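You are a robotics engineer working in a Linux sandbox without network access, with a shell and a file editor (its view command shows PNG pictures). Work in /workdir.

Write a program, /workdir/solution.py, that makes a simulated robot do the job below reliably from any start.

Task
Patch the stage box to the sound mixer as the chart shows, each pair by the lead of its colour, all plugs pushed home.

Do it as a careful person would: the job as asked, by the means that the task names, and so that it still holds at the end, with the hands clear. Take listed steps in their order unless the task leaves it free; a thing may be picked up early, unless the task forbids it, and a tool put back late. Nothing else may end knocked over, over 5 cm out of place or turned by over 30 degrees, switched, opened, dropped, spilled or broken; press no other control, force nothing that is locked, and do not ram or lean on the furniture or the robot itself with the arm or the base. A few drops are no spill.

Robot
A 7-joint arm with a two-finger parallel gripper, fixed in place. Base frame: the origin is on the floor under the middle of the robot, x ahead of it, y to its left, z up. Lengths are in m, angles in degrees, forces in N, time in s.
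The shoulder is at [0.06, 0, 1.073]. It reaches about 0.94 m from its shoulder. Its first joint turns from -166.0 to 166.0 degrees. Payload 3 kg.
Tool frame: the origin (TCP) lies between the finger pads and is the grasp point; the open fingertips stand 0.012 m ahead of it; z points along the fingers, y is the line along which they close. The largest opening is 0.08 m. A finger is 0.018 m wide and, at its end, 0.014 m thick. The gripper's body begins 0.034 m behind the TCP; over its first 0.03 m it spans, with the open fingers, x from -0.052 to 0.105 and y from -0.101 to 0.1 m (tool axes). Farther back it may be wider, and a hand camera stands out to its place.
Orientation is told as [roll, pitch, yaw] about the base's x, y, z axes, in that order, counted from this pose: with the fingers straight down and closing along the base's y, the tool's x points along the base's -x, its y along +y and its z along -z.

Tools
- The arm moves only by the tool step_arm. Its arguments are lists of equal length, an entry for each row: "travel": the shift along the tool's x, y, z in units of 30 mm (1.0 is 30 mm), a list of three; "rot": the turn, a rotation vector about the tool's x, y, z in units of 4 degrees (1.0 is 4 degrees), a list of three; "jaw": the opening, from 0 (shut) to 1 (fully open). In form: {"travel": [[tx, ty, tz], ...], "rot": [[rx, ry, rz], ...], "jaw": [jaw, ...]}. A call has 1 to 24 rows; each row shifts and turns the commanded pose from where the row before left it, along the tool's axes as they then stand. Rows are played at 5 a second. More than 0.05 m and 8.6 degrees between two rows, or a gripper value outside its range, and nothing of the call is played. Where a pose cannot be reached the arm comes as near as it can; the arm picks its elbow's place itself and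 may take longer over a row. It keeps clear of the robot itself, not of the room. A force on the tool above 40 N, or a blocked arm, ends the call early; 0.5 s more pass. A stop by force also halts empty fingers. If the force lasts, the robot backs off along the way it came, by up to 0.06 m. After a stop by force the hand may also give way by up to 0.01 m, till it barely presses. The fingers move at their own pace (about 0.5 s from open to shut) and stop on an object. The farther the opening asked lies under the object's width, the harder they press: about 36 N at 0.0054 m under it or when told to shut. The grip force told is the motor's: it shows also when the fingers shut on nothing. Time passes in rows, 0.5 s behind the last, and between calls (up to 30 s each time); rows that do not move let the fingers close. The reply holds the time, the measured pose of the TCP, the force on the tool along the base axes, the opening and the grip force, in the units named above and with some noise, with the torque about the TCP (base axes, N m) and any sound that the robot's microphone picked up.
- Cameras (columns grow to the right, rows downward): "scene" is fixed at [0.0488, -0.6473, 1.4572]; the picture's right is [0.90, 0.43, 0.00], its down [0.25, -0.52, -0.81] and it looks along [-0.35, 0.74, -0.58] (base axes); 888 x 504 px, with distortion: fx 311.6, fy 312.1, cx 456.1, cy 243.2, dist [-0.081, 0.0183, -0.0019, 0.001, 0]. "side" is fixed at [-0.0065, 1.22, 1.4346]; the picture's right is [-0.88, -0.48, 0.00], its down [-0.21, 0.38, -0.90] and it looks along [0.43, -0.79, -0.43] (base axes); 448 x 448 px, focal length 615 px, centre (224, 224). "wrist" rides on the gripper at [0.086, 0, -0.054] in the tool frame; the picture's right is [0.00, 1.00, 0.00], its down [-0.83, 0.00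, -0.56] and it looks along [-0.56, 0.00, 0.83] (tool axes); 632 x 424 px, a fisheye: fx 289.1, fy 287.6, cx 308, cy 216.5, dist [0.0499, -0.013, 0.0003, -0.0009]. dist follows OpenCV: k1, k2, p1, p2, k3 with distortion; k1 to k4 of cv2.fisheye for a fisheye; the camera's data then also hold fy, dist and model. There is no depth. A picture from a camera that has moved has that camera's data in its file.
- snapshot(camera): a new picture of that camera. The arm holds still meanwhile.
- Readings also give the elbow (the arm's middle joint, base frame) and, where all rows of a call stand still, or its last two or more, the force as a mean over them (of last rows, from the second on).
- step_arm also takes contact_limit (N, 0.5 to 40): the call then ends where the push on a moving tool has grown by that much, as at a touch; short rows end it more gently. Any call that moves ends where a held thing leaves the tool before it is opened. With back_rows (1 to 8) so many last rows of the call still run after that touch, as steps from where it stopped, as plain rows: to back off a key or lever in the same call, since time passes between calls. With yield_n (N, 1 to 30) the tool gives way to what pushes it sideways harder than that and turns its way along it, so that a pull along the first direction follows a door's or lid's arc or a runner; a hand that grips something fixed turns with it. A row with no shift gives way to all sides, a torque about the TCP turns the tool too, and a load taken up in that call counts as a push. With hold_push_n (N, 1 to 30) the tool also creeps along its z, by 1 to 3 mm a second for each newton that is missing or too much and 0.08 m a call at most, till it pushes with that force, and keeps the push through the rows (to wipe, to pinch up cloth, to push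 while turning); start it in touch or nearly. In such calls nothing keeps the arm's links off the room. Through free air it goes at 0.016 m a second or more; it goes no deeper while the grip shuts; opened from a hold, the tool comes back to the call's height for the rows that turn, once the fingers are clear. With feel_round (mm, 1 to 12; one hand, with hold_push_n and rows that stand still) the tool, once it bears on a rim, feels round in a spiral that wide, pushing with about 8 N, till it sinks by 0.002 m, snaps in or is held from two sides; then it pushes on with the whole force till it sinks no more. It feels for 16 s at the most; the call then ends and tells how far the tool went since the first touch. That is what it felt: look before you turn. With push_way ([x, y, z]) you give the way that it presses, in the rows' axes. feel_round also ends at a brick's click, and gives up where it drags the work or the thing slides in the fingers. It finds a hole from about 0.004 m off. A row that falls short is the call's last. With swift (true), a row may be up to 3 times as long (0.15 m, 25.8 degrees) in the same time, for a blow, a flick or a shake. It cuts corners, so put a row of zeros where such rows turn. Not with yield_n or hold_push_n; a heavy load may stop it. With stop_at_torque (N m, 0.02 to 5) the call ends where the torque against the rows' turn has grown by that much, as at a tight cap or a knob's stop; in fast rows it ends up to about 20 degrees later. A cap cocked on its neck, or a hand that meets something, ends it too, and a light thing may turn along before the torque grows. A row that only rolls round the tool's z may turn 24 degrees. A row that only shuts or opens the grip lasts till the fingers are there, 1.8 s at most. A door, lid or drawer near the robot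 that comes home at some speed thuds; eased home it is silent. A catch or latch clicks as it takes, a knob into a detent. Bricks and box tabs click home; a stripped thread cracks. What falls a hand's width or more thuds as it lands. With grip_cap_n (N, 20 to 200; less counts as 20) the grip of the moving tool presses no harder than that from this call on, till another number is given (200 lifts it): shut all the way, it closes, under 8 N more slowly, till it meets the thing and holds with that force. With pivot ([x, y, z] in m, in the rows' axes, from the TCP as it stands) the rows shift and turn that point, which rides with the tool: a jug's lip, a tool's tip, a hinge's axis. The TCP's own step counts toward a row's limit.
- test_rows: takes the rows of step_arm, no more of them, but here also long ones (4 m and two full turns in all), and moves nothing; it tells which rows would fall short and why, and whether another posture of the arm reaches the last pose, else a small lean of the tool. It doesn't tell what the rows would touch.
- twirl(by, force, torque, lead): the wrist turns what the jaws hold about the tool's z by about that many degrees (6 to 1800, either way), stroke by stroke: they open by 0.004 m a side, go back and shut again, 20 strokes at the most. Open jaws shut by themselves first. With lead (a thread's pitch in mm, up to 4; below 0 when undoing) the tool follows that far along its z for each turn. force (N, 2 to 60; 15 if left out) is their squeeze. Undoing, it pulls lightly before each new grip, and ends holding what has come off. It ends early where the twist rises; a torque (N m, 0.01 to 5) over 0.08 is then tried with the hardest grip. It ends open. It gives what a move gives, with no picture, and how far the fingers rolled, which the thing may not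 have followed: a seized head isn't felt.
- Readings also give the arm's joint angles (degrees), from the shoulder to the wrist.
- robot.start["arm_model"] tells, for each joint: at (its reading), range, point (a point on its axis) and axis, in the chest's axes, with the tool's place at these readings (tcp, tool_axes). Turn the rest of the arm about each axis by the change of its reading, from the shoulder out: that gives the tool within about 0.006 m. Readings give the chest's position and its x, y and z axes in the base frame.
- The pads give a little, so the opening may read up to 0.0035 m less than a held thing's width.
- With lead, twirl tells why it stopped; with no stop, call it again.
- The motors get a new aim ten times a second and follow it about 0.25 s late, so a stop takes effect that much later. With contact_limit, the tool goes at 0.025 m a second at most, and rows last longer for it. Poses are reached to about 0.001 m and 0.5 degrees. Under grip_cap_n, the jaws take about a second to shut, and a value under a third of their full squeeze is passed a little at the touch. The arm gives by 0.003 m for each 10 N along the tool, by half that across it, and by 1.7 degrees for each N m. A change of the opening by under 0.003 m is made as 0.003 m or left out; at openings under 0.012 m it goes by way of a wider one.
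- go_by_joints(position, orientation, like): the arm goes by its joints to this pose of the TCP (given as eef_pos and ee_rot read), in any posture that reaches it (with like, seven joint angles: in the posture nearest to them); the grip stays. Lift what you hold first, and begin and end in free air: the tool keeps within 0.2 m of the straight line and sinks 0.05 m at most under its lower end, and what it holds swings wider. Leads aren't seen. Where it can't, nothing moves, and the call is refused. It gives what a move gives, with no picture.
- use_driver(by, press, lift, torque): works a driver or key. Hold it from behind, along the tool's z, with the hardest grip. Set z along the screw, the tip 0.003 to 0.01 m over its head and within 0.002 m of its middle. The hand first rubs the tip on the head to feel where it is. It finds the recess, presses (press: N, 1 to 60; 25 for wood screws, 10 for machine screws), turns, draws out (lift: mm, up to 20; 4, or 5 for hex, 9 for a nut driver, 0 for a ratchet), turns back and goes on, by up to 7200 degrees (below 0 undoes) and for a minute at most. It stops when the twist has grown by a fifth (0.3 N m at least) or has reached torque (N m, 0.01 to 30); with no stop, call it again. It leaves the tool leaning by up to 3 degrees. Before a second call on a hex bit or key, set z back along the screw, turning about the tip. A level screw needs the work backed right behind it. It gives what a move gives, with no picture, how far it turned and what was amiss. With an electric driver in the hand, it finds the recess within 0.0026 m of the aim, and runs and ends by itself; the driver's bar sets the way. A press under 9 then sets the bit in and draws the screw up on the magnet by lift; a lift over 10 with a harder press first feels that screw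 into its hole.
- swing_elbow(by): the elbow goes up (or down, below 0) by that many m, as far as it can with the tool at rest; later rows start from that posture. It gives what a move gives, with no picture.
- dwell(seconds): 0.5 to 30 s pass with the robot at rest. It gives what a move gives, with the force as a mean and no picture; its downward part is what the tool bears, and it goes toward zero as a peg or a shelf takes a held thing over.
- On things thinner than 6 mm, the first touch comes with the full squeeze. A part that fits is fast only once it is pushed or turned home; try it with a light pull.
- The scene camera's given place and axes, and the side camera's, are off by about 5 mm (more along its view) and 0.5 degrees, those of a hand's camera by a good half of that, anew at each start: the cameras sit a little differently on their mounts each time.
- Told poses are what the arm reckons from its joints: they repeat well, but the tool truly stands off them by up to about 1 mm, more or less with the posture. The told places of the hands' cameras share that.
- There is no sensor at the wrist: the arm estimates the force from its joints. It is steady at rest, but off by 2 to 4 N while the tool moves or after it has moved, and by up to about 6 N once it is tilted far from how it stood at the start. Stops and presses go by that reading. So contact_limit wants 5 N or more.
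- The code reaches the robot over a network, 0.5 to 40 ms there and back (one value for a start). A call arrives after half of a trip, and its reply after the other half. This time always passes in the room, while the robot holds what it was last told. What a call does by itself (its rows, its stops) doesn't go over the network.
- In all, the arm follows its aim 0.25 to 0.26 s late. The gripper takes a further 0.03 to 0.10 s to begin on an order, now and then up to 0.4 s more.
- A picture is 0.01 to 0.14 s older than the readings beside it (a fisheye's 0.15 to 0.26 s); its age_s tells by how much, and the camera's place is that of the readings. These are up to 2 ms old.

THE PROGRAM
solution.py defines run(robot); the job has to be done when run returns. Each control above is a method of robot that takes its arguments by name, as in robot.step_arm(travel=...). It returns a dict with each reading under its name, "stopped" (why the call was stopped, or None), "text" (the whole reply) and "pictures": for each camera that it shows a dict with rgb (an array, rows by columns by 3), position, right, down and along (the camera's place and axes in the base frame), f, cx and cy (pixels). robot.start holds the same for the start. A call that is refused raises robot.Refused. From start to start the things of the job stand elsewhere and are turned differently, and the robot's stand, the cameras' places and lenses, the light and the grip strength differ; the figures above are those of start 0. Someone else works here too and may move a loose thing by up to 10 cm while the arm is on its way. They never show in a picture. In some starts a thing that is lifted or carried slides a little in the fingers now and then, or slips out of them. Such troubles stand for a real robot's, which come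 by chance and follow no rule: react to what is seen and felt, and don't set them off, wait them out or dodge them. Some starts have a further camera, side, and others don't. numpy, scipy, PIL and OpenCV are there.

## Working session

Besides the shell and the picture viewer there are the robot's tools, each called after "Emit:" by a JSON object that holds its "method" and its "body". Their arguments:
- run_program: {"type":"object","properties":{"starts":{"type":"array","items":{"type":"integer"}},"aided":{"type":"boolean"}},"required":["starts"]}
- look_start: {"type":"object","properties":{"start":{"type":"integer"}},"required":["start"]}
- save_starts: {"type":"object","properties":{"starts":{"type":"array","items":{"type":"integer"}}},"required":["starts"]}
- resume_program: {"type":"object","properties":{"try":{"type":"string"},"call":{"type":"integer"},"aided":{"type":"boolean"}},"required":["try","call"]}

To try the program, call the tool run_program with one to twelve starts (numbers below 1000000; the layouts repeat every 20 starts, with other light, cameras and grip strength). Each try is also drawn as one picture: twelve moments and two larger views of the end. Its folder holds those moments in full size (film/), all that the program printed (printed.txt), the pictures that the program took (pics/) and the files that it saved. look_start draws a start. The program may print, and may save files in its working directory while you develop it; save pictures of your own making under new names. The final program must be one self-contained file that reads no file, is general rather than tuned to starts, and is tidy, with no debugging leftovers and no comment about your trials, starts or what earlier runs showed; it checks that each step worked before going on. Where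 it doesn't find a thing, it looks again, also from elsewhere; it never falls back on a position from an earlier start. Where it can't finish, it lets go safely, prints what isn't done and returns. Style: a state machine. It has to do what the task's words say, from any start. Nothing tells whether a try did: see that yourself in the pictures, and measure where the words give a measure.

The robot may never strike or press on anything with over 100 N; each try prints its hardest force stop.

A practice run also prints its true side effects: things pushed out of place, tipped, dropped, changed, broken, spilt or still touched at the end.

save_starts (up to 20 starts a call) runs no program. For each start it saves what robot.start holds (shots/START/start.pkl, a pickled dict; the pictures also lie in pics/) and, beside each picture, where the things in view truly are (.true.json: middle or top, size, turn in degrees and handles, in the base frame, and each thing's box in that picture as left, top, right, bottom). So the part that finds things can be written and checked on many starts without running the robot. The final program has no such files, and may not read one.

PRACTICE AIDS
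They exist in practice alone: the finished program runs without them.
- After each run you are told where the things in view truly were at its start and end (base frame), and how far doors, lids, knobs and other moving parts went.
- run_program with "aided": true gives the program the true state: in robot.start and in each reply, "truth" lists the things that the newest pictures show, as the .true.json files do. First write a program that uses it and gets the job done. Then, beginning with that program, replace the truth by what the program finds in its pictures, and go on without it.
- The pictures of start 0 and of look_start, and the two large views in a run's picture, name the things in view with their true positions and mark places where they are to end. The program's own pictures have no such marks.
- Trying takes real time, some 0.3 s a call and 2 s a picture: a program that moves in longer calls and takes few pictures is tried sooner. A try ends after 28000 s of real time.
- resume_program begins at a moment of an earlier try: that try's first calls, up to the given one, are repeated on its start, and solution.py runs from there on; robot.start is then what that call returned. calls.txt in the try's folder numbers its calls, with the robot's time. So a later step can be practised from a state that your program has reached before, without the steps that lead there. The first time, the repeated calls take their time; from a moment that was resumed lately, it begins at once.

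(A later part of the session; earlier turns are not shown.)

```bash
cd /workdir; cat src/g_job.py
```

```text
# --------------------------------------------------------------------------
# The job, as a state machine: each state does one step and returns the next
# --------------------------------------------------------------------------

class Job:
    def __init__(self, robot):
        self.arm = Arm(robot)
        self.table = None
        self.views = []           # of the boxes, while they are surveyed
        self.glimpse = None
        self.end = None           # the end that is being worked on: (colour, box number)
        self.grasp = None
        self.held = None          # the plug in the fingers, in the tool frame
        self.hole = None          # where the hole of its socket was seen
        self.purpose = None       # of moving a plug aside
        self.daring = False       # whether a grasp that may well miss will do for that
        self.parted = None        # the hand's pose when it last let go of something
        self.proud = None         # how far a plug in its socket is from home
        self.snapped = set()      # the ends that were heard to snap in
        self.home = set()         # the ends that were home when last seen
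        self.tries = Counter()

    def run(self):
        state = self.look_round
        while state is not None:
            try:
                state = state()
            except self.arm.robot.Refused as refusal:
                print("The robot refused a call:", refusal)
                state = self.report if self.spent("refusals", 3) else self.let_go
            except Snagged:
                state = self.report if self.spent("snags", 8) else self.unhook

    def spent(self, what, limit):
        """Count one more try at something, and tell whether that is one too many."""
        self.tries[what] += 1
        return self.tries[what] > limit

    # ---- moves that several states use

    def rise(self, height):
        """Draw the empty hand up by so much."""
        if not self.arm.creep(self.arm.within_reach(self.arm.pose.shifted(height * UP))):
            raise Snagged

    def travel(self, pose, opening=None):
        """Take the empty hand to a pose, over everything that is on the table."""
        floor = (self.table.height if self.table else USUAL_TABLE_HEIGHT) + TRAVEL_HEIGHT
        if self.arm.position[2] < floor - 0.005:
            self.rise(floor - self.arm.position[2])
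        if opening is not None:
            self.arm.asked_opening = opening
        over = self.arm.within_reach(pose.at_height(max(floor, pose.position[2])))
        stopped = self.arm.move(over, step=0.045, turn=8)
        if self.parted is not None and self.arm.is_pulled():
            raise Snagged
        if not stopped and self.arm.is_twisted() and abs(pose.lean) < 25:
            self.arm.move(self.arm.within_reach(over.at_height(floor + 0.12)), step=0.045)
            self.arm.untwist()
            stopped = self.arm.move(over, step=0.045)
        return stopped or (self.arm.move(pose, step=0.025) if pose.position[2] < floor else None)

    def swing(self, yaw, radius):
        """Take the hand round the shoulder, high over the table."""
        arm = self.arm
        now = yaw_of(arm.position - arm.shoulder)
        arc = [Pose(arm.shoulder + radius * heading(angle), angle, 5).at_height(USUAL_TABLE_HEIGHT + 0.33)
               for angle in np.linspace(now, yaw, int(abs(yaw - now) / 40) + 2)[1:]]
        arm.move(*arc, step=0.045, turn=8)

    def open_fingers(self, opening, height):
        """Let go, and draw the hand up by so much."""
        self.arm.grip(opening)
        self.held, self.parted = None, self.arm.pose
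        self.rise(height)

    def reach_over(self, pose, opening):
        """Like `travel`, but by the direct way if the hand is nearly there."""
        if flat_distance(self.arm.position, pose.position) > 0.06 or abs(wrap(self.arm.pose.yaw - pose.yaw)) > 35:
            return self.travel(pose, opening)
        self.arm.asked_opening = opening
        return self.arm.move(pose, step=0.015)

    def look_from(self, box, across, out, height, turn=0.0, lean=0.0):
        """A view from a place given in a box's own axes."""
        position = box.middle + across * box.right - out * box.inward + (height - SOCKET_HEIGHT) * UP
        self.travel(self.arm.within_reach(Pose(position, box.yaw + turn, lean)), FULL_OPENING)
        self.arm.wait()
        return self.arm.look()

    def in_room(self, plug):
        """A plug given in the tool frame, in the base frame."""
        return Plug(plug.colour, self.arm.position + self.arm.axes @ plug.centre, self.arm.axes @ plug.axis, plug.score)

    def in_hand(self, plug):
        """A plug given in the base frame, in the tool frame."""
        return Plug(plug.colour, (plug.centre - self.arm.position) @ self.arm.axes, plug.axis @ self.arm.axes, plug.score)

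    # ---- states: the boxes and the chart

    def look_round(self):
        """Look for the blue stage box, turning farther aside each time."""
        turns = (0, -45, 45, -90, 90, -20, 20, -135, 135)
        if self.spent("looks round", len(turns)):
            return self.wind_up
        ahead = yaw_of(np.array(self.arm.robot.start["eef_pos"]) - self.arm.shoulder)
        yaw = float(np.clip(ahead + turns[self.tries["looks round"] - 1], -150, 150))
        radius = 0.5
        for _ in range(2):
            self.swing(yaw, radius)
            self.glimpse = glimpse_stage_box(self.arm.look(), self.arm.shoulder)
            if self.glimpse is None:
                return self.look_round
            yaw = yaw_of(self.glimpse.middle - self.arm.shoulder)
            radius = np.clip(flat_distance(self.glimpse.middle, self.arm.shoulder) - 0.15, 0.35, 0.62)
        return self.survey_boxes

    def survey_boxes(self):
        """Measure both rows of sockets, and with them the camera's error on its mount."""
        self.views = [self.look_from(self.glimpse, 0, 0.13, 0.18, lean=30)]
        stage = find_row(self.views[0], self.glimpse)
        if stage is None:
            return self.look_round
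        for side in (1, -1):
            guess = Box(stage.middle + side * 1.2 * BOX_LENGTH * stage.right, stage.yaw)
            self.views.append(self.look_from(guess, 0, 0.12, 0.16, lean=30))
            mixer = find_row(self.views[-1], guess)
            if mixer is not None:
                break
        else:
            return self.look_round
        from_above = []
        for box in (mixer, stage):
            for side in (1, -1):
                self.views.append(self.look_from(box, 0.03 * side, 0.06, 0.13, turn=32 * side, lean=20))
            from_above.insert(0, [self.look_from(box, across, *OVERVIEW) for across in (-0.05, 0.05)])
        boxes = [stage, mixer]
        for search in (0.009, 0.005, 0.003):
            boxes, self.arm.mount_error, miss = calibrate(sum(from_above, self.views), boxes, self.arm.mount_error, search)
        if miss > 0.7:
            self.arm.mount_error = np.zeros(6)
            return self.look_round
        self.table = Table(self.arm, boxes, [known_marks(views, box) for views, box in zip(from_above, boxes)])
        return self.study_chart

    def study_chart(self):
        """Read the chart against the labels on the boxes, from one place after another."""
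        labels = [read_labels(self.views, box) for box in self.table.boxes]
        places = [(0, 0.0, 0.24, 0, 48), (0.06, -0.02, 0.27, 0, 44), (-0.06, -0.02, 0.27, 0, 44),
                  (0, 0.04, 0.22, 0, 52), (0.15, 0.0, 0.25, 0, 48), (-0.15, 0.0, 0.25, 0, 48)]
        for place in places:
            chart = read_chart(self.look_from(self.table.front, *place), self.table.boxes, labels)
            if chart is not None:
                self.table.sockets = {(colour, box): pair[box] for colour, pair in chart.items() for box in (0, 1)}
                return self.scan
        return self.look_round

    # ---- states: which plug is next

    def pending(self):
        """The ends that are still to be plugged in, in the order of their turns.

        They go from the gap between the boxes outward, so that no plug is carried across a seated cord.
        Of two that are as far from the gap, the one nearer to the table's edge is made fast first.
        """
        table = self.table

        def turn(end):
            from_gap = np.argsort(np.argsort([flat_distance(table.boxes[end[1]].socket(index), table.front.middle)
                                              for index in range(SOCKETS)]))[table.sockets[end]]
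            from_edge = table.from_edge(table.loose[end].centre) if table.edge and end in table.loose else 0.0
            return self.tries["failed", end] // 4, from_gap, from_edge

        return sorted((end for end in table.sockets if end not in table.seated and self.tries["failed", end] < 12), key=turn)

    def scan(self):
        """Find the loose plugs, with more views as long as the next one is missing."""
        table = self.table
        if not self.pending():
            return self.inspect
        near = np.sign(table.front.local(self.arm.position)[0]) or 1.0
        places = [(0.2 * near, *OVERVIEW), (-0.2 * near, *OVERVIEW), (-0.36 * near, 0.08, 0.2, 0, -15),
                  (0, *OVERVIEW), (0.36 * near, 0.08, 0.2, 0, -15),
                  (0.18 * near, 0.08, 0.14, 0, 10), (-0.18 * near, 0.08, 0.14, 0, 10),
                  (-0.16, 0.14, 0.2, 70, -15), (0.16, 0.14, 0.2, -70, -15)]
        table.maps, sightings = [], []
        for across, *stance in places:
            view = self.look_from(table.front, across, *stance)
            table.track_boxes(view)
            middle = table.front.middle + across * table.front.right - 0.14 * table.front.inward
            table.maps.append(table.map(view, middle, 0.56, 0.42))
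            for plug in (plug for colour in COLOURS for plug in table.maps[-1].find_plugs(colour)):
                plug.score *= 1 - 0.5 * max(flat_distance(plug.centre, view.position) - 0.1, 0)
                sightings.append(plug)
            self.assign(sightings, 0.62)
            wanted = table.sockets if table.edge is None else self.pending()[:1]
            if len(table.maps) >= 2 and all(end in table.loose for end in wanted):
                break
        else:
            self.assign(sightings, 0.5)
        if table.edge is None:
            outermost = max([table.front.local(plug.centre)[1] for plug in table.loose.values()] + [0.15])
            table.edge = find_edge([table_map.view for table_map in table.maps], table.front, outermost - 0.04)
        return self.choose

    def assign(self, sightings, least_score):
        """Pair the plugs that were seen with the ends that still need one."""
        table = self.table
        table.loose = {}
        for colour in COLOURS:
            ends = [(colour, box) for box in (0, 1) if (colour, box) not in table.seated]
            plugs = distinct(plug for plug in sightings if plug.colour == colour and plug.score > least_score)
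            ways = np.array([[flat_distance(plug.centre, table.socket(end)) ** 2 for end in ends]
                             for plug in plugs[:len(ends)]])
            if ways.size:
                table.loose.update((ends[e], plugs[p]) for p, e in zip(*linear_sum_assignment(ways)))

    def choose(self):
        """Settle on a plug, and on whether it or another one must be moved aside first."""
        table, pending = self.table, self.pending()
        next_ends = [end for k, end in enumerate(pending) if all(earlier[1] != end[1] for earlier in pending[:k])]
        for end, choosy in [(end, True) for end in next_ends] + [(end, False) for end in pending]:
            if end not in table.loose:
                continue
            self.daring = not choosy
            chores = [(partner_of(end), Purpose.DRAW_OUT)] if table.slack(end) > 0.08 else []
            chores += [(other, Purpose.MAKE_ROOM) for other in table.in_the_way(end)]
            chores = [chore for chore in chores if self.tries["chores", end, chore] < 5]
            for chore in chores:
                if self.plan_move(*chore):
                    self.tries["chores", end, chore] += 1
                    return self.move_aside
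            if chores and choosy:
                continue
            grasp = table.side_grasp(table.loose[end], end, SPARE)
            if (grasp is None or self.tries["picks", end] >= 2) and self.plan_move(end, Purpose.MAKE_ROOM):
                return self.move_aside
            if grasp is not None:
                self.end, self.grasp = end, grasp
                return self.pick_up
        return self.inspect if self.spent("idle scans", 3) else self.scan

    def plan_move(self, end, purpose):
        """Get ready to move this end's plug, or, if there is no grasp for it, to tug at it by its lead's other plug.

        Tells whether there is a grasp and a place for that.
        """
        table = self.table
        self.end, self.purpose = end, purpose
        self.grasp = table.any_grasp(table.loose[end], SPARE / 2, self.daring)
        if self.grasp is None and partner_of(end) in table.loose and self.tries["moves", partner_of(end)] < 3:
            self.end, self.purpose = partner_of(end), Purpose.TUG
            self.grasp = table.any_grasp(table.loose[self.end], SPARE / 2, self.daring)
        return self.grasp is not None and table.free_place(self.end, self.grasp, self.purpose) is not None

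    def failed(self, state):
        """Count a failure against the end in hand, and go on with a state."""
        self.tries["failed", self.end] += 1
        return state

    # ---- states: taking a plug

    def close_up(self, pose):
        """Measure the chosen plug from a pose over it: (the plug, a map of its surroundings), or None."""
        guess = self.table.loose[self.end]
        if self.travel(pose, self.grasp.opening):
            return None
        for offset in (None, 0.04 * UP, 0.03 * UP - 0.04 * heading(pose.yaw)):
            if offset is not None:
                self.arm.move(self.arm.within_reach(pose.shifted(offset)), step=0.015)
            view = self.arm.look()
            near = self.table.map(view, guess.centre, 0.2, 0.2)
            plugs = [plug for plug in near.find_plugs(guess.colour) if plug.score > 0.35
                     and flat_distance(plug.centre, guess.centre) < 0.025 and plug.axis @ guess.axis > 0.8]
            if plugs:
                break
        else:
            return None
        lying = fit_plug(plugs[0], view, np.array([0.002, 0.002, 1e-5, 6.0, 0.01]))
        raised = fit_plug(plugs[0], view, np.array([0.003, 0.003, 0.003, 6.0, 3.0]))
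        return (raised if raised.centre[2] > lying.centre[2] + 0.0015 and raised.score > lying.score else lying), near

    def descend(self, pose):
        """Lower the open fingers, gently at the last.  Tells whether they got there."""
        self.arm.move(pose.shifted(0.02 * UP), step=0.015)
        self.arm.move(pose, step=0.0025, contact_limit=9)
        return self.arm.is_at(pose)

    def lay_down(self, pose):
        """Lower the held plug till it lies on the table."""
        if not self.arm.move(pose.shifted(0.015 * UP), step=0.012):
            self.arm.move(pose, step=0.003, contact_limit=7)

    def pick_up(self):
        """Take the plug by its flanks, lift it and see how it sits in the fingers."""
        table, arm = self.table, self.arm
        self.tries["picks", self.end] += 1
        found = self.close_up(self.grasp.pose.shifted(HOVER * UP))
        grasp = found and table.side_grasp(found[0], self.end)
        if not grasp:
            return self.failed(self.scan)
        plug, near = found
        pose = grasp.pose
        reach = np.arange(0.0105, grasp.opening / 2 + 0.016, 0.001)
        swept = pose.position + grid(np.linspace(-0.01, 0.01, 9), [*-reach, *reach]) @ [plug.axis, pose.axes[:, 1]]
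        if (sample(near.clutter, near.sheet.cells(swept)) > 0.6).mean() > 0.02:
            pose = pose.at_height(max(pose.position[2], table.height + FINGERTIP + 2 * CORD_RADIUS - 0.0003))
        self.grasp, arm.asked_opening = Grasp(plug, pose, grasp.opening, grasp.room), grasp.opening
        if not self.descend(pose):
            return self.failed(self.let_go)
        centre = (plug.centre - arm.position) @ arm.axes * [1, 0, 1]
        self.held = Plug(plug.colour, centre, unit(plug.axis @ arm.axes * [1, 0, 1]))
        arm.grip(0.0, grip_cap_n=200)
        if not grasp.fits(arm.opening):
            return self.failed(self.let_go)
        lifted = arm.creep(arm.within_reach(pose.at_height(table.height + CARRY_HEIGHT)))
        return self.carry if lifted and self.measure_held(arm.look()) else self.failed(self.put_back)

    def measure_held(self, view):
        """Fit the plug in the fingers anew.  Tells whether it is there and sits well enough to be plugged in."""
        if not self.grasp.fits(self.arm.opening):
            return False
        guess = self.in_room(self.held)
        plug = fit_plug(guess, view, np.array([0.003, 0.0007, 0.0015, 1.0, 3.0]))
        self.held = self.in_hand(plug)
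        return plug.score > 0.4 and self.held.centre[2] < FINGERTIP

    def move_aside(self):
        """Take the plug in any way that there is room for, and lay it where it can be taken by its flanks."""
        table, arm = self.table, self.arm
        over = table.loose[self.end].centre - 0.02 * table.front.inward + 0.07 * UP
        found = self.close_up(arm.within_reach(Pose(over, table.front.yaw)))
        if found is None:
            return self.failed(self.scan)
        table.loose[self.end] = found[0]
        grasp = table.any_grasp(found[0], daring=self.daring)
        place = grasp and table.free_place(self.end, grasp, self.purpose)
        if place is None:
            return self.failed(self.choose)
        self.grasp = grasp
        if self.reach_over(grasp.pose.shifted(HOVER * UP), grasp.opening) or not self.descend(grasp.pose):
            return self.failed(self.let_go)
        arm.grip(0.0, grip_cap_n=20)
        high = table.height + 0.06
        clear = grasp.pose.shifted(0.03 * unit(place.position - grasp.pose.position)).at_height(high)
        if not (grasp.fits(arm.opening) and arm.creep(grasp.pose.shifted(0.008 * UP), clear, place.at_height(high))):
            return self.failed(self.put_back)
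        self.lay_down(place.shifted(0.001 * UP))
        self.tries["picks", self.end] = 0
        return self.failed(self.let_go) if self.spent(("moves", self.end), 3) else self.let_go

    # ---- states: plugging in

    def entry_pose(self, socket, gap):
        """The hand's pose with the held plug in line with a socket and its tip `gap` before it."""
        axis, box = self.held.axis, self.table.boxes[self.end[1]]
        pose = Pose(socket - gap * box.inward, box.yaw - np.degrees(np.arcsin(axis[1])),
                    np.degrees(np.arctan2(axis[2], -axis[0])))
        return pose.shifted(-pose.axes @ self.held.point(PIN_END))

    def carry(self):
        """Bring the plug before its socket."""
        pose = self.entry_pose(self.table.socket(self.end), 0.027)
        if (self.arm.move(pose.at_height(self.table.height + CARRY_HEIGHT), step=0.02, turn=6)
                or self.arm.move(pose, step=0.005, contact_limit=12)):
            return self.failed(self.put_back)
        return self.aim

    def aim(self):
        """Measure the pin and the socket's ring in one picture, and put the tip before the hole."""
        arm, box = self.arm, self.table.boxes[self.end[1]]
        view = arm.look()
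        if not self.measure_held(view):
            return self.failed(self.put_back)
        plug, socket = self.in_room(self.held), self.table.socket(self.end)
        hidden = np.maximum(view.fingers, view.cover([plug.solid(BOOT_END, BARREL_HALF, BARREL_RADIUS),
                                                      plug.solid(BARREL_HALF, PIN_END, PIN_RADIUS)]))
        pixel = locate_ring(view, box, socket, 0.005, hidden)
        if pixel is None and self.tries["failed", self.end] == 0:
            return self.failed(self.put_back)
        self.hole = socket if pixel is None else view.hit(pixel, socket, box.inward)
        arm.move(self.entry_pose(self.hole, 0.008), step=0.008)
        arm.move(self.entry_pose(self.hole, 0.003))
        return self.insert

    def depth(self):
        """How far the held plug's tip is in its socket."""
        return (self.in_room(self.held).point(PIN_END) - self.hole) @ self.table.boxes[self.end[1]].inward

    def insert(self):
        """Enter the hole gently, feeling for it if need be, and push the plug in."""
        arm, inward = self.arm, self.table.boxes[self.end[1]].inward
        arm.heard = ""
        arm.shift((0.01 - self.depth()) * inward, step=0.001, contact_limit=12)
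        if self.depth() < 0.004:
            arm.wait(3, hold_push_n=10, feel_round=4, push_way=(inward @ arm.axes).tolist())
        if self.depth() < 0.004:
            arm.shift(-0.03 * inward, step=0.005)
            return self.failed(self.put_back) if self.spent(("aims", self.end), 1) else self.aim
        arm.shift((HOME_DEPTH - 0.007 - self.depth()) * inward + SAG * UP, step=0.002, contact_limit=15)
        self.ease_in(HOME_DEPTH + 0.003 - self.depth(), self.table.steadiness(self.end) + 3)
        return self.release

    def ease_in(self, way, most):
        """Push on by small steps and stop soon after the snap, lest the box be shoved along.

        Tells whether the push grew to `most` before there was a snap.
        """
        arm, inward = self.arm, self.table.boxes[self.end[1]].inward
        start, steps_after_snap = arm.position, 0
        for _ in range(24):
            steps_after_snap += "snap" in arm.heard
            stopped = arm.opening < 0.006 or arm.shift(0.0012 * inward)
            push = -inward @ arm.reading["wrist_force"]
            if push > most and not stopped and "snap" not in arm.heard:
                return True
            if stopped or steps_after_snap == 3 or (arm.position - start) @ inward > way or push > 32:
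                break
        return False

    def release(self):
        """Open the fingers and draw them up."""
        if "snap" in self.arm.heard:
            self.snapped.add(self.end)
        self.open_fingers(0.022, 0.025)
        return self.check

    def gap(self, end, view):
        """How far a plug in its socket is from home, or None if it isn't seen there."""
        home = self.table.seated_plug(end)
        slack = np.array([0.003, 0.0007, 0.0005, 1.0, 0.5])
        plug = max((fit_plug(Plug(end[0], home.point(-proud), home.axis), view, slack, pin=False)
                    for proud in (0.002, 0.011, 0.02)), key=lambda plug: plug.score)
        return float((home.centre - plug.centre) @ home.axis) if plug.score > 0.75 else None

    def gap_from_above(self):
        """Look down on the socket that is being worked on, and measure its plug's gap."""
        table, end = self.table, self.end
        over = table.seated_plug(end).point(-0.01) + 0.065 * UP
        self.reach_over(self.arm.within_reach(Pose(over, table.boxes[end[1]].yaw, table.lean_for(end))), 0.022)
        return self.gap(end, self.arm.look())

    def check(self):
        """See whether the plug is home.  Unless it plainly is, its box may have been pushed along."""
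        table, end, presses = self.table, self.end, self.tries["presses", self.end]
        self.proud = self.gap_from_above() if end in self.snapped and not presses else None
        if self.proud is None or abs(self.proud) > HOME_TOLERANCE:
            table.track_boxes(self.look_from(table.boxes[end[1]], 0, *OVERVIEW))
            self.proud = self.gap_from_above()
        self.home.discard(end)
        if self.proud is None or self.proud > 2 * HOME_TOLERANCE:
            self.snapped.discard(end)
        if self.proud is None:
            table.seated.discard(end)
            return self.failed(self.scan)
        table.seated.add(end)
        if end in self.snapped:
            is_home = self.proud < HOME_TOLERANCE or presses >= 1
        else:
            is_home = self.proud < HOME_TOLERANCE / 2 and presses >= 2
        if is_home:
            self.home.add(end)
        shoved = flat_distance(table.boxes[end[1]].middle, table.surveyed[end[1]].middle) > FARTHEST_SHOVE
        return self.scan if is_home or presses >= (2 if shoved else 5) else self.press

    def press(self):
        """Push a plug home by the back of its barrel, with the fingers nearly shut round its boot.

        A plug that is stiffer than its box is steady takes brisk strokes, against which the box's mass holds it.
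        """
        arm, table = self.arm, self.table
        self.tries["presses", self.end] += 1
        arm.heard = ""
        home, lead_in = table.seated_plug(self.end), 0.004
        behind = home.point(-self.proud - BARREL_HALF - lead_in - FINGER_HALF_WIDTH)
        if self.descend(Pose(behind + (FINGERTIP - 0.007) * UP, home.yaw, table.lean_for(self.end))):
            arm.grip(0.0095)
            arm.shift((lead_in - 0.001) * home.axis)
            way, most = max(self.proud, 0) + 0.004, table.steadiness(self.end) - 2
            for _ in range(0 if self.end in self.snapped else 2):
                if not self.ease_in(way, most) or arm.stroke(home.axis):
                    break
            else:
                self.ease_in(way, most + 5)
            arm.shift(-0.008 * home.axis, step=0.004)
        return self.release

    def inspect(self):
        """Look at every socket once more, as one lead may have tugged at another."""
        table = self.table
        for number, box in enumerate(table.boxes):
            table.track_boxes(self.look_from(box, 0, *OVERVIEW))
            for half in (-1, 1):
                view = self.look_from(table.boxes[number], 0.06 * half, 0.025, TRAVEL_HEIGHT, lean=4)
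                for end, index in table.sockets.items():
                    if end[1] == number and (index - (SOCKETS - 1) / 2) * half > 0:
                        gap = self.gap(end, view)
                        if gap is None or gap > 2 * HOME_TOLERANCE:
                            self.home.discard(end)
                        settled = end not in table.seated if gap is None else end in self.home and gap < HOME_TOLERANCE
                        if not settled and not self.spent(("doubts", end), 2):
                            self.end = end
                            return self.check
        return self.wind_up

    # ---- states: when a step has failed, and the end

    def put_back(self):
        """Lay a held plug down where it was taken."""
        arm, pose = self.arm, self.grasp.pose
        height = max(arm.position[2], self.table.height + CARRY_HEIGHT) if self.held else arm.position[2]
        if arm.opening > 0.004 and not arm.move(arm.pose.at_height(height), pose.at_height(height), step=0.02):
            self.lay_down(pose.shifted(0.003 * UP))
        return self.let_go

    def let_go(self):
        """Open the fingers as wide as they came down, and draw them up."""
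        self.open_fingers(self.arm.asked_opening or max(self.grasp.opening, 0.026), 0.04)
        return self.scan if self.table is not None and self.table.sockets else self.look_round

    def unhook(self):
        """Get a cord off the fingers: go back to where it caught, open wider, and step farther aside each time."""
        arm, count = self.arm, self.tries["snags"]
        if self.parted is None:
            return self.report
        low = self.parted.shifted(0.015 * UP)
        arm.move(low.at_height(max(arm.position[2], low.position[2])), step=0.02)
        arm.creep(low)
        arm.grip(0.065)
        arm.creep(low.shifted(0.012 * (count // 2) * (-1) ** count * low.axes[:, 1]))
        return self.scan

    def wind_up(self):
        """Take the hand clear."""
        if self.table is not None:
            front = self.table.front
            self.travel(Pose(front.middle - 0.16 * front.inward + 0.22 * UP, front.yaw), FULL_OPENING)
        return self.report

    def report(self):
        """Tell what isn't done."""
        if self.table is None or not self.table.sockets:
            print("Not done: no lead is plugged in, as the boxes or the chart could not be made out.")
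        elif len(self.home) == len(self.table.sockets):
            print("All leads are plugged in as the chart shows.")
        else:
            for colour, box in sorted(set(self.table.sockets) - self.home):
                print(f"Not done: the {colour} lead is not home in the {('stage box', 'mixer')[box]}.")
        return None


def run(robot):
    Job(robot).run()
```

```bash
cd /workdir; cat src/f_room.py src/e_arm.py
```

```text
# --------------------------------------------------------------------------
# Room for the hand
# --------------------------------------------------------------------------

class Purpose(Enum):
    """Why a plug is moved to another place on the table."""
    MAKE_ROOM = auto()    # for the hand; its cord stays as taut as it is
    DRAW_OUT = auto()     # so that its cord will just span to the socket of the other end
    TUG = auto()          # so that its cord pulls the other plug along


@dataclass
class Grasp:
    """A way to take a plug, with the plug as it will lie between the shut fingers."""
    plug: Plug
    pose: Pose
    opening: float
    room: float

    def fits(self, opening):
        """Whether the shut fingers' opening is that of this grasp."""
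        return abs(opening - (0.03 if self.opening == PINCH_OPENING else 0.0125)) < 0.003

    def pose_for(self, laid):
        """The hand's pose that puts the plug in another place."""
        turn = laid.yaw - self.plug.yaw
        offset = Rotation.from_euler("z", turn, degrees=True).apply(self.pose.position - self.plug.centre)
        return replace(self.pose, position=laid.centre + offset, yaw=self.pose.yaw + turn)


@lru_cache(maxsize=None)
def hand_points(opening):
    """Points all over the underside of the hand, in the tool frame."""
    parts = [grid(*(np.linspace(low, high, int(abs(high - low) / 0.009) + 2) for low, high in part[:2]), [max(part[2])])
             for part in hand_parts(opening)]
    return np.concatenate(parts)


def partner_of(end):
    return end[0], 1 - end[1]


def find_edge(views, front, beyond):
    """The table's front edge, as a box's face: the straightest step of colour, at least so far from `front`."""
    centre = front.middle - (beyond + 0.05) * front.inward - SOCKET_HEIGHT * UP
    sheet = Sheet(centre, front.right, -front.inward, 0.9, 0.34, 0.002)
    lines = [Box(front.middle - out * front.inward, front.yaw + turn)
             for out, turn in grid(beyond + np.arange(0, 0.15, 0.002), np.arange(-15, 15.1, 0.25))]
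    cells = sheet.cells([line.middle + np.outer(np.linspace(-0.44, 0.44, 111), line.right) for line in lines])
    support = length = 0
    for view in views:
        image, covered = sheet.draw(view)
        image = np.log(cv2.medianBlur(image.astype(np.uint8), 9).astype(np.float32) + 25)
        step = np.linalg.norm(cv2.Sobel(image - blur(image, 3), cv2.CV_32F, 0, 1), axis=-1)
        seen = sample(cv2.erode(covered.astype(np.float32), disc(5)), cells)
        support += (np.tanh(sample(step, cells) / 0.3) * seen).sum(1)
        length += seen.sum(1)
    return lines[np.argmax(support / (length + 20))]


class Table:
    """What is known of the things on the table, and where that leaves room for the hand."""

    def __init__(self, arm, boxes, marks):
        self.arm, self.boxes, self.marks = arm, boxes, marks
        self.front, self.surveyed = between(boxes), list(boxes)
        self.height = boxes[0].middle[2] - SOCKET_HEIGHT
        self.sockets = {}      # (colour, box number): socket number
        self.seated = set()    # those of these ends that are plugged in
        self.loose = {}        # end: the plug that is to go there
        self.maps = []         # of the latest scan
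        self.edge = None       # the table's front edge

    def socket(self, end):
        return self.boxes[end[1]].socket(self.sockets[end])

    def seated_plug(self, end):
        inward = self.boxes[end[1]].inward
        return Plug(end[0], self.socket(end) + (HOME_DEPTH - PIN_END) * inward, inward)

    def steadiness(self, end):
        """The push on this end's socket that its box bears without sliding or turning."""
        lever = flat_distance(self.socket(end), self.boxes[end[1]].middle)
        return BOX_FRICTION / np.hypot(1, lever / FRICTION_RADIUS)

    def from_edge(self, point):
        return -self.edge.local(point)[..., 1]

    def slack(self, end):
        """How much cord is left over, and would shove the lead's other plug along, once this end is plugged in."""
        other = self.loose.get(partner_of(end))
        return 0.0 if other is None else EASY_SPAN - flat_distance(self.seated_plug(end).point(-CORD_BEND), other.centre)

    def track_boxes(self, view):
        """Follow a box that is in view, since a push may shift it."""
        for number, box in enumerate(self.boxes):
            if abs(box.local(view.position)[0]) < 0.1:
                found = track_box(view, box, self.marks[number])
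                ends = [0, SOCKETS - 1]
                if found is not None and np.linalg.norm(found.socket(ends) - box.socket(ends), axis=-1).max() > 0.001:
                    self.boxes[number] = found

    def hidden(self, view):
        """A mask of the pixels where the hand, a box or a seated plug hides the table."""
        edges = np.linspace(-BOX_LENGTH / 2, BOX_LENGTH / 2, 11)
        solids = [box.middle + grid(stretch, [0, BOX_DEPTH], [-SOCKET_HEIGHT, BOX_HEIGHT - SOCKET_HEIGHT])
                  @ [box.right, box.inward, UP] for box in self.boxes for stretch in zip(edges, edges[1:])]
        solids += [self.seated_plug(end).solid(BOOT_END, BARREL_HALF, BARREL_RADIUS + 0.001) for end in self.seated]
        return np.maximum(view.hand, view.cover(solids))

    def map(self, view, centre, width, depth):
        centre = np.array([centre[0], centre[1], self.height + BARREL_RADIUS])
        return TableMap(view, Sheet(centre, self.front.right, -self.front.inward, width, depth, 0.001), self.hidden(view))

    def clearance(self, pose, opening, others):
        """The least gap between the hand and the things that it must not touch."""
        points = pose.position + hand_points(round(opening, 3)) @ pose.axes.T
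        body = points[(points - pose.position) @ pose.axes[:, 2] < -0.02]
        gaps = [min(box.distance(points).min() for box in self.boxes) - 0.003,
                body[:, 2].min() - self.height - 2 * BARREL_RADIUS]
        spines = [plug.spine() for plug in others if flat_distance(plug.centre, pose.position) < 0.1]
        along = np.arange(BARREL_HALF, BOOT_END, -0.005)
        spines += [(self.seated_plug(end).point(along), np.where(along > -BARREL_HALF, 0.009, 0.006))
                   for end in self.seated if flat_distance(self.socket(end), pose.position) < 0.15]
        for centres, radii in spines:
            offsets = points[:, None] - centres
            offsets[..., 2] = np.maximum(offsets[..., 2], 0)
            gaps.append((np.linalg.norm(offsets, axis=-1) - radii).min())
        return float(min(gaps))

    def lean_for(self, end):
        """The least lean at which the arm can push a plug into this socket with some stretch to spare."""
        box = self.boxes[end[1]]
        for lean in range(4, 21):
            if self.arm.reaches(Pose(self.socket(end) + 0.01 * UP, box.yaw, lean), 0.008):
                break
        return lean

    def others(self, plug):
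        return [other for other in self.loose.values()
                if other.colour != plug.colour or flat_distance(other.centre, plug.centre) > 0.03]

    def best_grasp(self, ways, others, spare):
        """The first of some grasps that has ample room, or else the roomiest, or None."""
        best = None
        for plug, pose, opening in ways:
            if self.arm.reaches(pose, 2 * spare):
                room = self.clearance(pose, opening, others)
                if best is None or room > best.room + 0.0005:
                    best = Grasp(plug, pose, opening, room)
                if room > 0.002 + spare:
                    break
        return best if best is not None and best.room > spare - 0.001 else None

    def side_grasp(self, plug, end, spare=0.0, others=None):
        """A grasp by the flanks with which the plug can be pushed into its socket, or None."""
        side, lean = unit(np.cross(UP, plug.axis)), self.lean_for(end) + plug.slope

        def ways():
            for opening, aside, along in itertools.product((0.028, 0.024, 0.02), (0, -1, 1), (-0.002, -0.005, 0.001)):
                grip = plug.point(along) + aside * (opening / 2 - 0.0095) * side
                yield plug, Pose(grip + (FINGERTIP - DEEP_GRIP) * UP, plug.yaw, lean), opening

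        return self.best_grasp(ways(), self.others(plug) if others is None else others, spare)

    def any_grasp(self, plug, spare=0.0, daring=False):
        """A grasp that is good enough to move the plug: by the ends of its barrel or by its flanks, or None.

        Fingers that both lean and stand askew may squeeze the plug out: that takes `daring`.
        """
        def stances(turn, skew):
            if heading(plug.yaw + turn) @ self.front.inward < 0:
                turn += 180
            both_ways = [(turn, lean) for lean in (0, 10, 18, 24, 28)] + [(turn + 180, -lean) for lean in (0, 10, 20, 30)]
            return [stance for stance in both_ways if daring or skew == 0 or abs(stance[1]) <= 10]

        def ways(skew):
            for aside, (turn, lean) in itertools.product((0, -0.003, 0.003), stances(90, skew)):
                pose = Pose(plug.centre + BARREL_HALF * abs(plug.axis[2]) * UP, plug.yaw + turn, lean).spun(skew)
                across, closing, along = pose.axes.T
                squared = Plug(plug.colour, plug.centre, closing * np.sign(closing @ plug.axis))
                yield squared, pose.shifted(aside * across - (FINGERTIP + PINCH_RISE) * along), PINCH_OPENING
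            squared = Plug(plug.colour, plug.centre, heading(plug.yaw + skew))
            for turn, lean in stances(0, skew):
                pose = Pose(plug.centre, squared.yaw + turn, lean)
                rise = FINGER_HALF_WIDTH * abs(pose.axes[2, 0]) - DEEP_GRIP
                yield squared, pose.shifted(rise * UP - FINGERTIP * pose.axes[:, 2]), 0.027

        grasps = (self.best_grasp(ways(skew), self.others(plug), spare) for skew in (0, -6, 6, -12, 12, -20, 20))
        return next((grasp for grasp in grasps if grasp is not None), None)

    def clutter(self, points):
        """How surely something lies at these points of the table, by the latest scan."""
        nearest = min(self.maps, key=lambda table_map: flat_distance(table_map.view.position, points.mean(0)))
        return sample(nearest.clutter, nearest.sheet.cells(points))

    def in_the_way(self, end):
        """The ends whose plugs this end's plug would shut in, or its cord would sweep against the box.

        The lead's other plug is among them if it lies too near a box, as it can only be tugged out by this one.
        """
        box, width = self.boxes[end[1]], 0.105 if partner_of(end) in self.seated else 0.05
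        afterwards = copy(self)
        afterwards.seated = self.seated | {end}

        def is_at_risk(plug):
            aside = np.abs((plug.spine()[0] - self.socket(end)) @ box.right).min()
            return aside < width or aside < 0.15 and afterwards.any_grasp(plug, SPARE) is None

        def is_hemmed_in(plug):
            return min(each.distance(plug.centre) for each in self.boxes) < 0.05 and self.any_grasp(plug, SPARE) is None

        return [other for other, plug in self.loose.items()
                if other != end and box.distance(plug.centre) < 0.1 and is_at_risk(plug)
                or other == partner_of(end) and is_hemmed_in(plug)]

    def awkwardness(self, laid, end, source, others):
        """How ill a place suits a plug whose cord comes from `source`, as a length."""
        from_boxes = min(box.distance(laid.centre) for box in self.boxes)
        own_socket = self.front.local(self.socket(end))[0]
        past_socket = np.sign(own_socket) * (self.front.local(laid.centre)[0] - own_socket)
        spine = laid.spine()[0]
        beside = laid.centre + grid([-0.008, 0, 0.008], np.linspace(-0.016, 0.016, 11)) @ [laid.axis, np.cross(UP, laid.axis)]
        cord = laid.centre + np.outer(np.arange(0.03, 0.2, 0.01), unit((source - laid.centre) * [1, 1, 0]))
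        gap, cord_gap = 0.04, 0.03
        for other in others:
            gap = min(gap, np.linalg.norm(spine[:, None] - other.point([BOOT_END, 0, 0.02, PIN_END]), axis=-1).min())
            cord_gap = min(cord_gap, np.linalg.norm(cord - other.centre, axis=-1).min())
        return (0.15 * self.clutter(spine).mean() + 0.1 * self.clutter(beside).mean() - 4 * gap - 4 * cord_gap
                + 2 * max(0.15 - from_boxes, 0) + 2 * max(0.05 - self.from_edge(laid.centre), 0)
                + 1.5 * max(0.02 - past_socket, 0))

    def free_place(self, end, grasp, purpose):
        """The hand's pose for laying a plug where it can be taken by its flanks, or None."""
        plug, partner, others = grasp.plug, partner_of(end), self.others(grasp.plug)
        bend = self.seated_plug(partner).point(-CORD_BEND)
        if partner in self.seated:
            source = bend
        else:
            source = self.loose[partner].centre if partner in self.loose else plug.point(-CORD_LENGTH)
        anchor, span, least, weight = {
            Purpose.MAKE_ROOM: (source, flat_distance(plug.centre, source), -np.inf, 1),
            Purpose.DRAW_OUT: (bend, EASY_SPAN, -np.inf, 2),
            Purpose.TUG: (source, CORD_LENGTH - 2 * BOOT_END + TUG_LENGTH, -0.6 * TUG_LENGTH, 2),
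        }[purpose]
        swing = 0.5 * np.clip(wrap(plug.yaw - yaw_of(plug.centre - source)), -40, 40)
        side = np.sign(self.front.local(self.socket(end))[0])
        places = []
        for across, from_edge in grid(np.arange(0.1, 0.431, 0.015), np.arange(0.025, 0.2, 0.005)):
            centre = self.edge.middle + side * across * self.edge.right + from_edge * self.edge.inward
            centre[2] = self.height + BARREL_RADIUS
            pull = flat_distance(centre, anchor) - span
            if least < pull < max(EASY_SPAN - span, 0) + 0.06:
                laid = Plug(plug.colour, centre, heading(yaw_of(centre - source) + swing))
                cost = (0.5 * flat_distance(centre, plug.centre) + 0.5 * abs(from_edge - self.from_edge(plug.centre))
                        + weight * abs(pull) + self.awkwardness(laid, end, source, others))
                places.append((cost, laid))
        best_places = [laid for _, laid in sorted(places, key=lambda place: place[0])[:80]]
        for springs, place, turn in itertools.product(((0, -12, 12), (0,)), best_places, (0, -15, 15, -30, 30)):
            laid = [Plug(place.colour, place.centre, heading(place.yaw + turn + spring)) for spring in springs]
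            pose = grasp.pose_for(laid[0])
            if (self.arm.reaches(pose) and self.clearance(pose, grasp.opening, others) > 0.002
                    and all(self.side_grasp(each, end, SPARE, others) for each in laid)):
                return pose
        return None


# --------------------------------------------------------------------------
# The arm
# --------------------------------------------------------------------------

class Snagged(Exception):
    """Something holds the empty hand back."""


class Arm:
    """Straight moves, the grip and the hand camera."""

    def __init__(self, robot):
        self.robot, self.reading = robot, robot.start
        chest = np.array(robot.start["chest axes"]).T
        self.shoulder = robot.start["chest position"] + chest @ robot.start["arm_model"]["point"][1]
        self.asked_opening = FULL_OPENING
        self.mount_error = np.zeros(6)
        self.heard = ""

    @property
    def pose(self):
        return Pose.of(self.reading)

    @property
    def position(self):
        return self.pose.position

    @property
    def axes(self):
        return self.pose.axes

    @property
    def opening(self):
        return self.reading["opening"]

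    def unwound(self, position, yaw):
        """The yaw as the last joint has to reach it, counted from the arm's own direction."""
        return (yaw - yaw_of(position - self.shoulder) + 135) % 360 - 135

    def stretch(self, pose):
        """How far the wrist is from the shoulder in a pose."""
        along = pose.axes[:, 2]
        offset = pose.position - WRIST_TO_TCP * along - self.shoulder
        sideways = np.linalg.norm(offset - (offset @ along) * along)
        return float(np.hypot(sideways - WRIST_OFFSET, offset @ along))

    def reaches(self, pose, margin=0.0):
        return (self.stretch(pose) <= LONGEST_STRETCH - margin
                and YAW_RANGE[0] <= self.unwound(pose.position, pose.yaw) <= YAW_RANGE[1])

    def within_reach(self, pose):
        """The pose, drawn toward the shoulder as far as needed."""
        while self.stretch(pose) > LONGEST_STRETCH - 0.01:
            pose = pose.shifted(0.005 * unit((self.shoulder - pose.position) * [1, 1, 0]))
        return pose

    def play(self, travel, rot, **options):
        """Play rows given in m and degrees.  Tells why they were stopped, or None."""
        jaw = min(self.asked_opening / FULL_OPENING, 1.0)
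        for first in range(0, len(travel), 24):
            rows = slice(first, first + 24)
            self.reading = self.robot.step_arm(travel=(np.array(travel[rows]) / 0.03).tolist(),
                                               rot=(np.array(rot[rows]) / 4).tolist(),
                                               jaw=[jaw] * len(travel[rows]), **options)
            self.heard += str(self.reading.get("heard") or "")
            if self.reading["stopped"]:
                return self.reading["stopped"]
        return None

    def move(self, *poses, step=0.035, turn=7.0, **options):
        """Go through the poses in straight lines.  Tells why it was stopped, or None."""
        def angles(pose):
            yaw = yaw_of(pose.position - self.shoulder) + self.unwound(pose.position, pose.yaw)
            return np.array([yaw, pose.lean, pose.roll])

        position, axes, start = self.position, self.axes, angles(self.pose)
        travel, rot = [], []
        for pose in poses:
            end, way = angles(pose), pose.position - position
            count = int(max(np.linalg.norm(way) / step, np.linalg.norm(end - start) / turn)) + 1
            for k in range(1, count + 1):
                following = tool_axes(*(start + (end - start) * k / count))
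                travel.append(axes.T @ way / count)
                rot.append(Rotation.from_matrix(axes.T @ following).as_rotvec(degrees=True))
                axes = following
            travel.append(np.zeros(3))
            rot.append(np.zeros(3))
            position, start = pose.position, end
        return self.play(travel, rot, **options)

    def creep(self, *poses):
        """Go through the poses gently, as a cord may have caught on the hand.  Tells whether it got there."""
        for pose in poses:
            stopped = self.move(pose, step=0.012, turn=4, contact_limit=SNAG_FORCE)
            if stopped and ("force" not in stopped or self.move(pose, step=0.012, turn=4, contact_limit=SNAG_FORCE)):
                return False
        return True

    def shift(self, offset, step=0.002, **options):
        """Shift the commanded pose, keeping any push that it has."""
        count = int(np.linalg.norm(offset) / step) + 1
        return self.play([self.axes.T @ offset / count] * count, [np.zeros(3)] * count, **options)

    def stroke(self, direction):
        """Push briskly, and ease off again."""
        return self.play([self.axes.T @ direction * length for length in (0.02, -0.008)], np.zeros((2, 3)))

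    def wait(self, rows=1, **options):
        return self.play([np.zeros(3)] * rows, [np.zeros(3)] * rows, **options)

    def is_at(self, pose):
        return np.linalg.norm(self.position - pose.position) < 0.0025 and abs(wrap(self.pose.yaw - pose.yaw)) < 3

    def is_pulled(self):
        return np.linalg.norm(self.reading["wrist_force"]) > SNAG_FORCE

    def is_twisted(self):
        """Whether the elbow or the forearm has drifted to where the joints would run into their limits."""
        joints = self.reading["joint angles"]
        return abs(joints[2]) > 40 or abs(joints[4]) > 100

    def untwist(self):
        """Bring the elbow back over the line from the shoulder to the hand."""
        like = [yaw_of(self.position - self.shoulder), 15, 0, self.reading["joint angles"][3], 0, 50,
                -self.unwound(self.position, self.pose.yaw)]
        self.reading = self.robot.go_by_joints(position=self.position.tolist(), orientation=self.reading["ee_rot"],
                                               like=[float(angle) for angle in like])

    def grip(self, opening, **options):
        self.asked_opening = opening
        self.wait(3, **options)

    def look(self):
        picture = self.robot.snapshot(camera="wrist")["pictures"]["wrist"]
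        return View(picture, self.reading, self.mount_error)
```

```bash
cd /workdir; cat show.py; ls runs/035_start215 runs/035_start215/film; sed -n 195,240p runs/035_start215/calls.txt | cut -c1-200; python3 show.py 035_start215 35 36 37 38 39 41
```

```text
from common_dev import *
from core import *
import sys
L,V=run_views(sys.argv[1],View)
ims=[]
for i in map(int,sys.argv[2:]):
    v=V[i]; im=v.rgb.copy()
    for g,p,_ in L[i].get('fits',[]):
        for q in v.project(outline_of(Plug(**p),v.position,L[i]["state"] not in ("release","check","inspect"))[0]): cv2.circle(im,(int(q[0]*16),int(q[1]*16)),8,(255,0,255),-1,shift=4)
    cv2.putText(im,f"{i} {L[i]['state']} {L[i]['end']}",(4,14),0,0.5,(255,0,255)); ims.append(im)
sv('a',sheet(ims,2 if len(ims)<5 else 3))
runs/035_start215:
calls.txt
film
film.png
log.pkl
pics
printed.txt
solution.py
trace.txt

runs/035_start215/film:
00_0s.png
01_47s.png
02_98s.png
03_196s.png
04_308s.png
05_474s.png
06_655s.png
07_812s.png
08_1000s.png
09_1374s.png
10_1693s.png
11_2020s.png
195 298.1 s snapshot
196 299.7 s step_arm
197 300.8 s step_arm
198 303.1 s step_arm
199 304.9 s step_arm
200 305.9 s step_arm
201 308.3 s step_arm
202 318.2 s step_arm
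203 319.4 s step_arm
204 321.1 s step_arm
205 322.4 s step_arm
206 324.7 s step_arm
207 328.3 s step_arm
208 330.2 s step_arm
209 330.9 s step_arm
210 330.9 s snapshot
211 334.3 s step_arm
212 335.1 s step_arm
213 335.1 s snapshot
214 337.5 s step_arm
215 338.2 s step_arm
216 338.3 s snapshot
217 341.2 s step_arm
218 341.9 s step_arm
219 341.9 s snapshot
220 344.7 s step_arm
221 345.4 s step_arm
222 345.5 s snapshot
223 347.5 s step_arm
224 348.2 s step_arm
225 348.2 s snapshot
226 351.7 s step_arm
227 352.4 s step_arm
228 352.4 s snapshot
229 356.1 s step_arm
230 356.8 s step_arm
231 356.8 s snapshot
232 361.9 s step_arm
233 367.2 s step_arm
234 369.0 s step_arm
235 376.0 s step_arm
236 377.5 s step_arm
237 378.4 s step_arm
238 383.0 s step_arm
239 385.1 s step_arm
240 385.8 s step_arm
```

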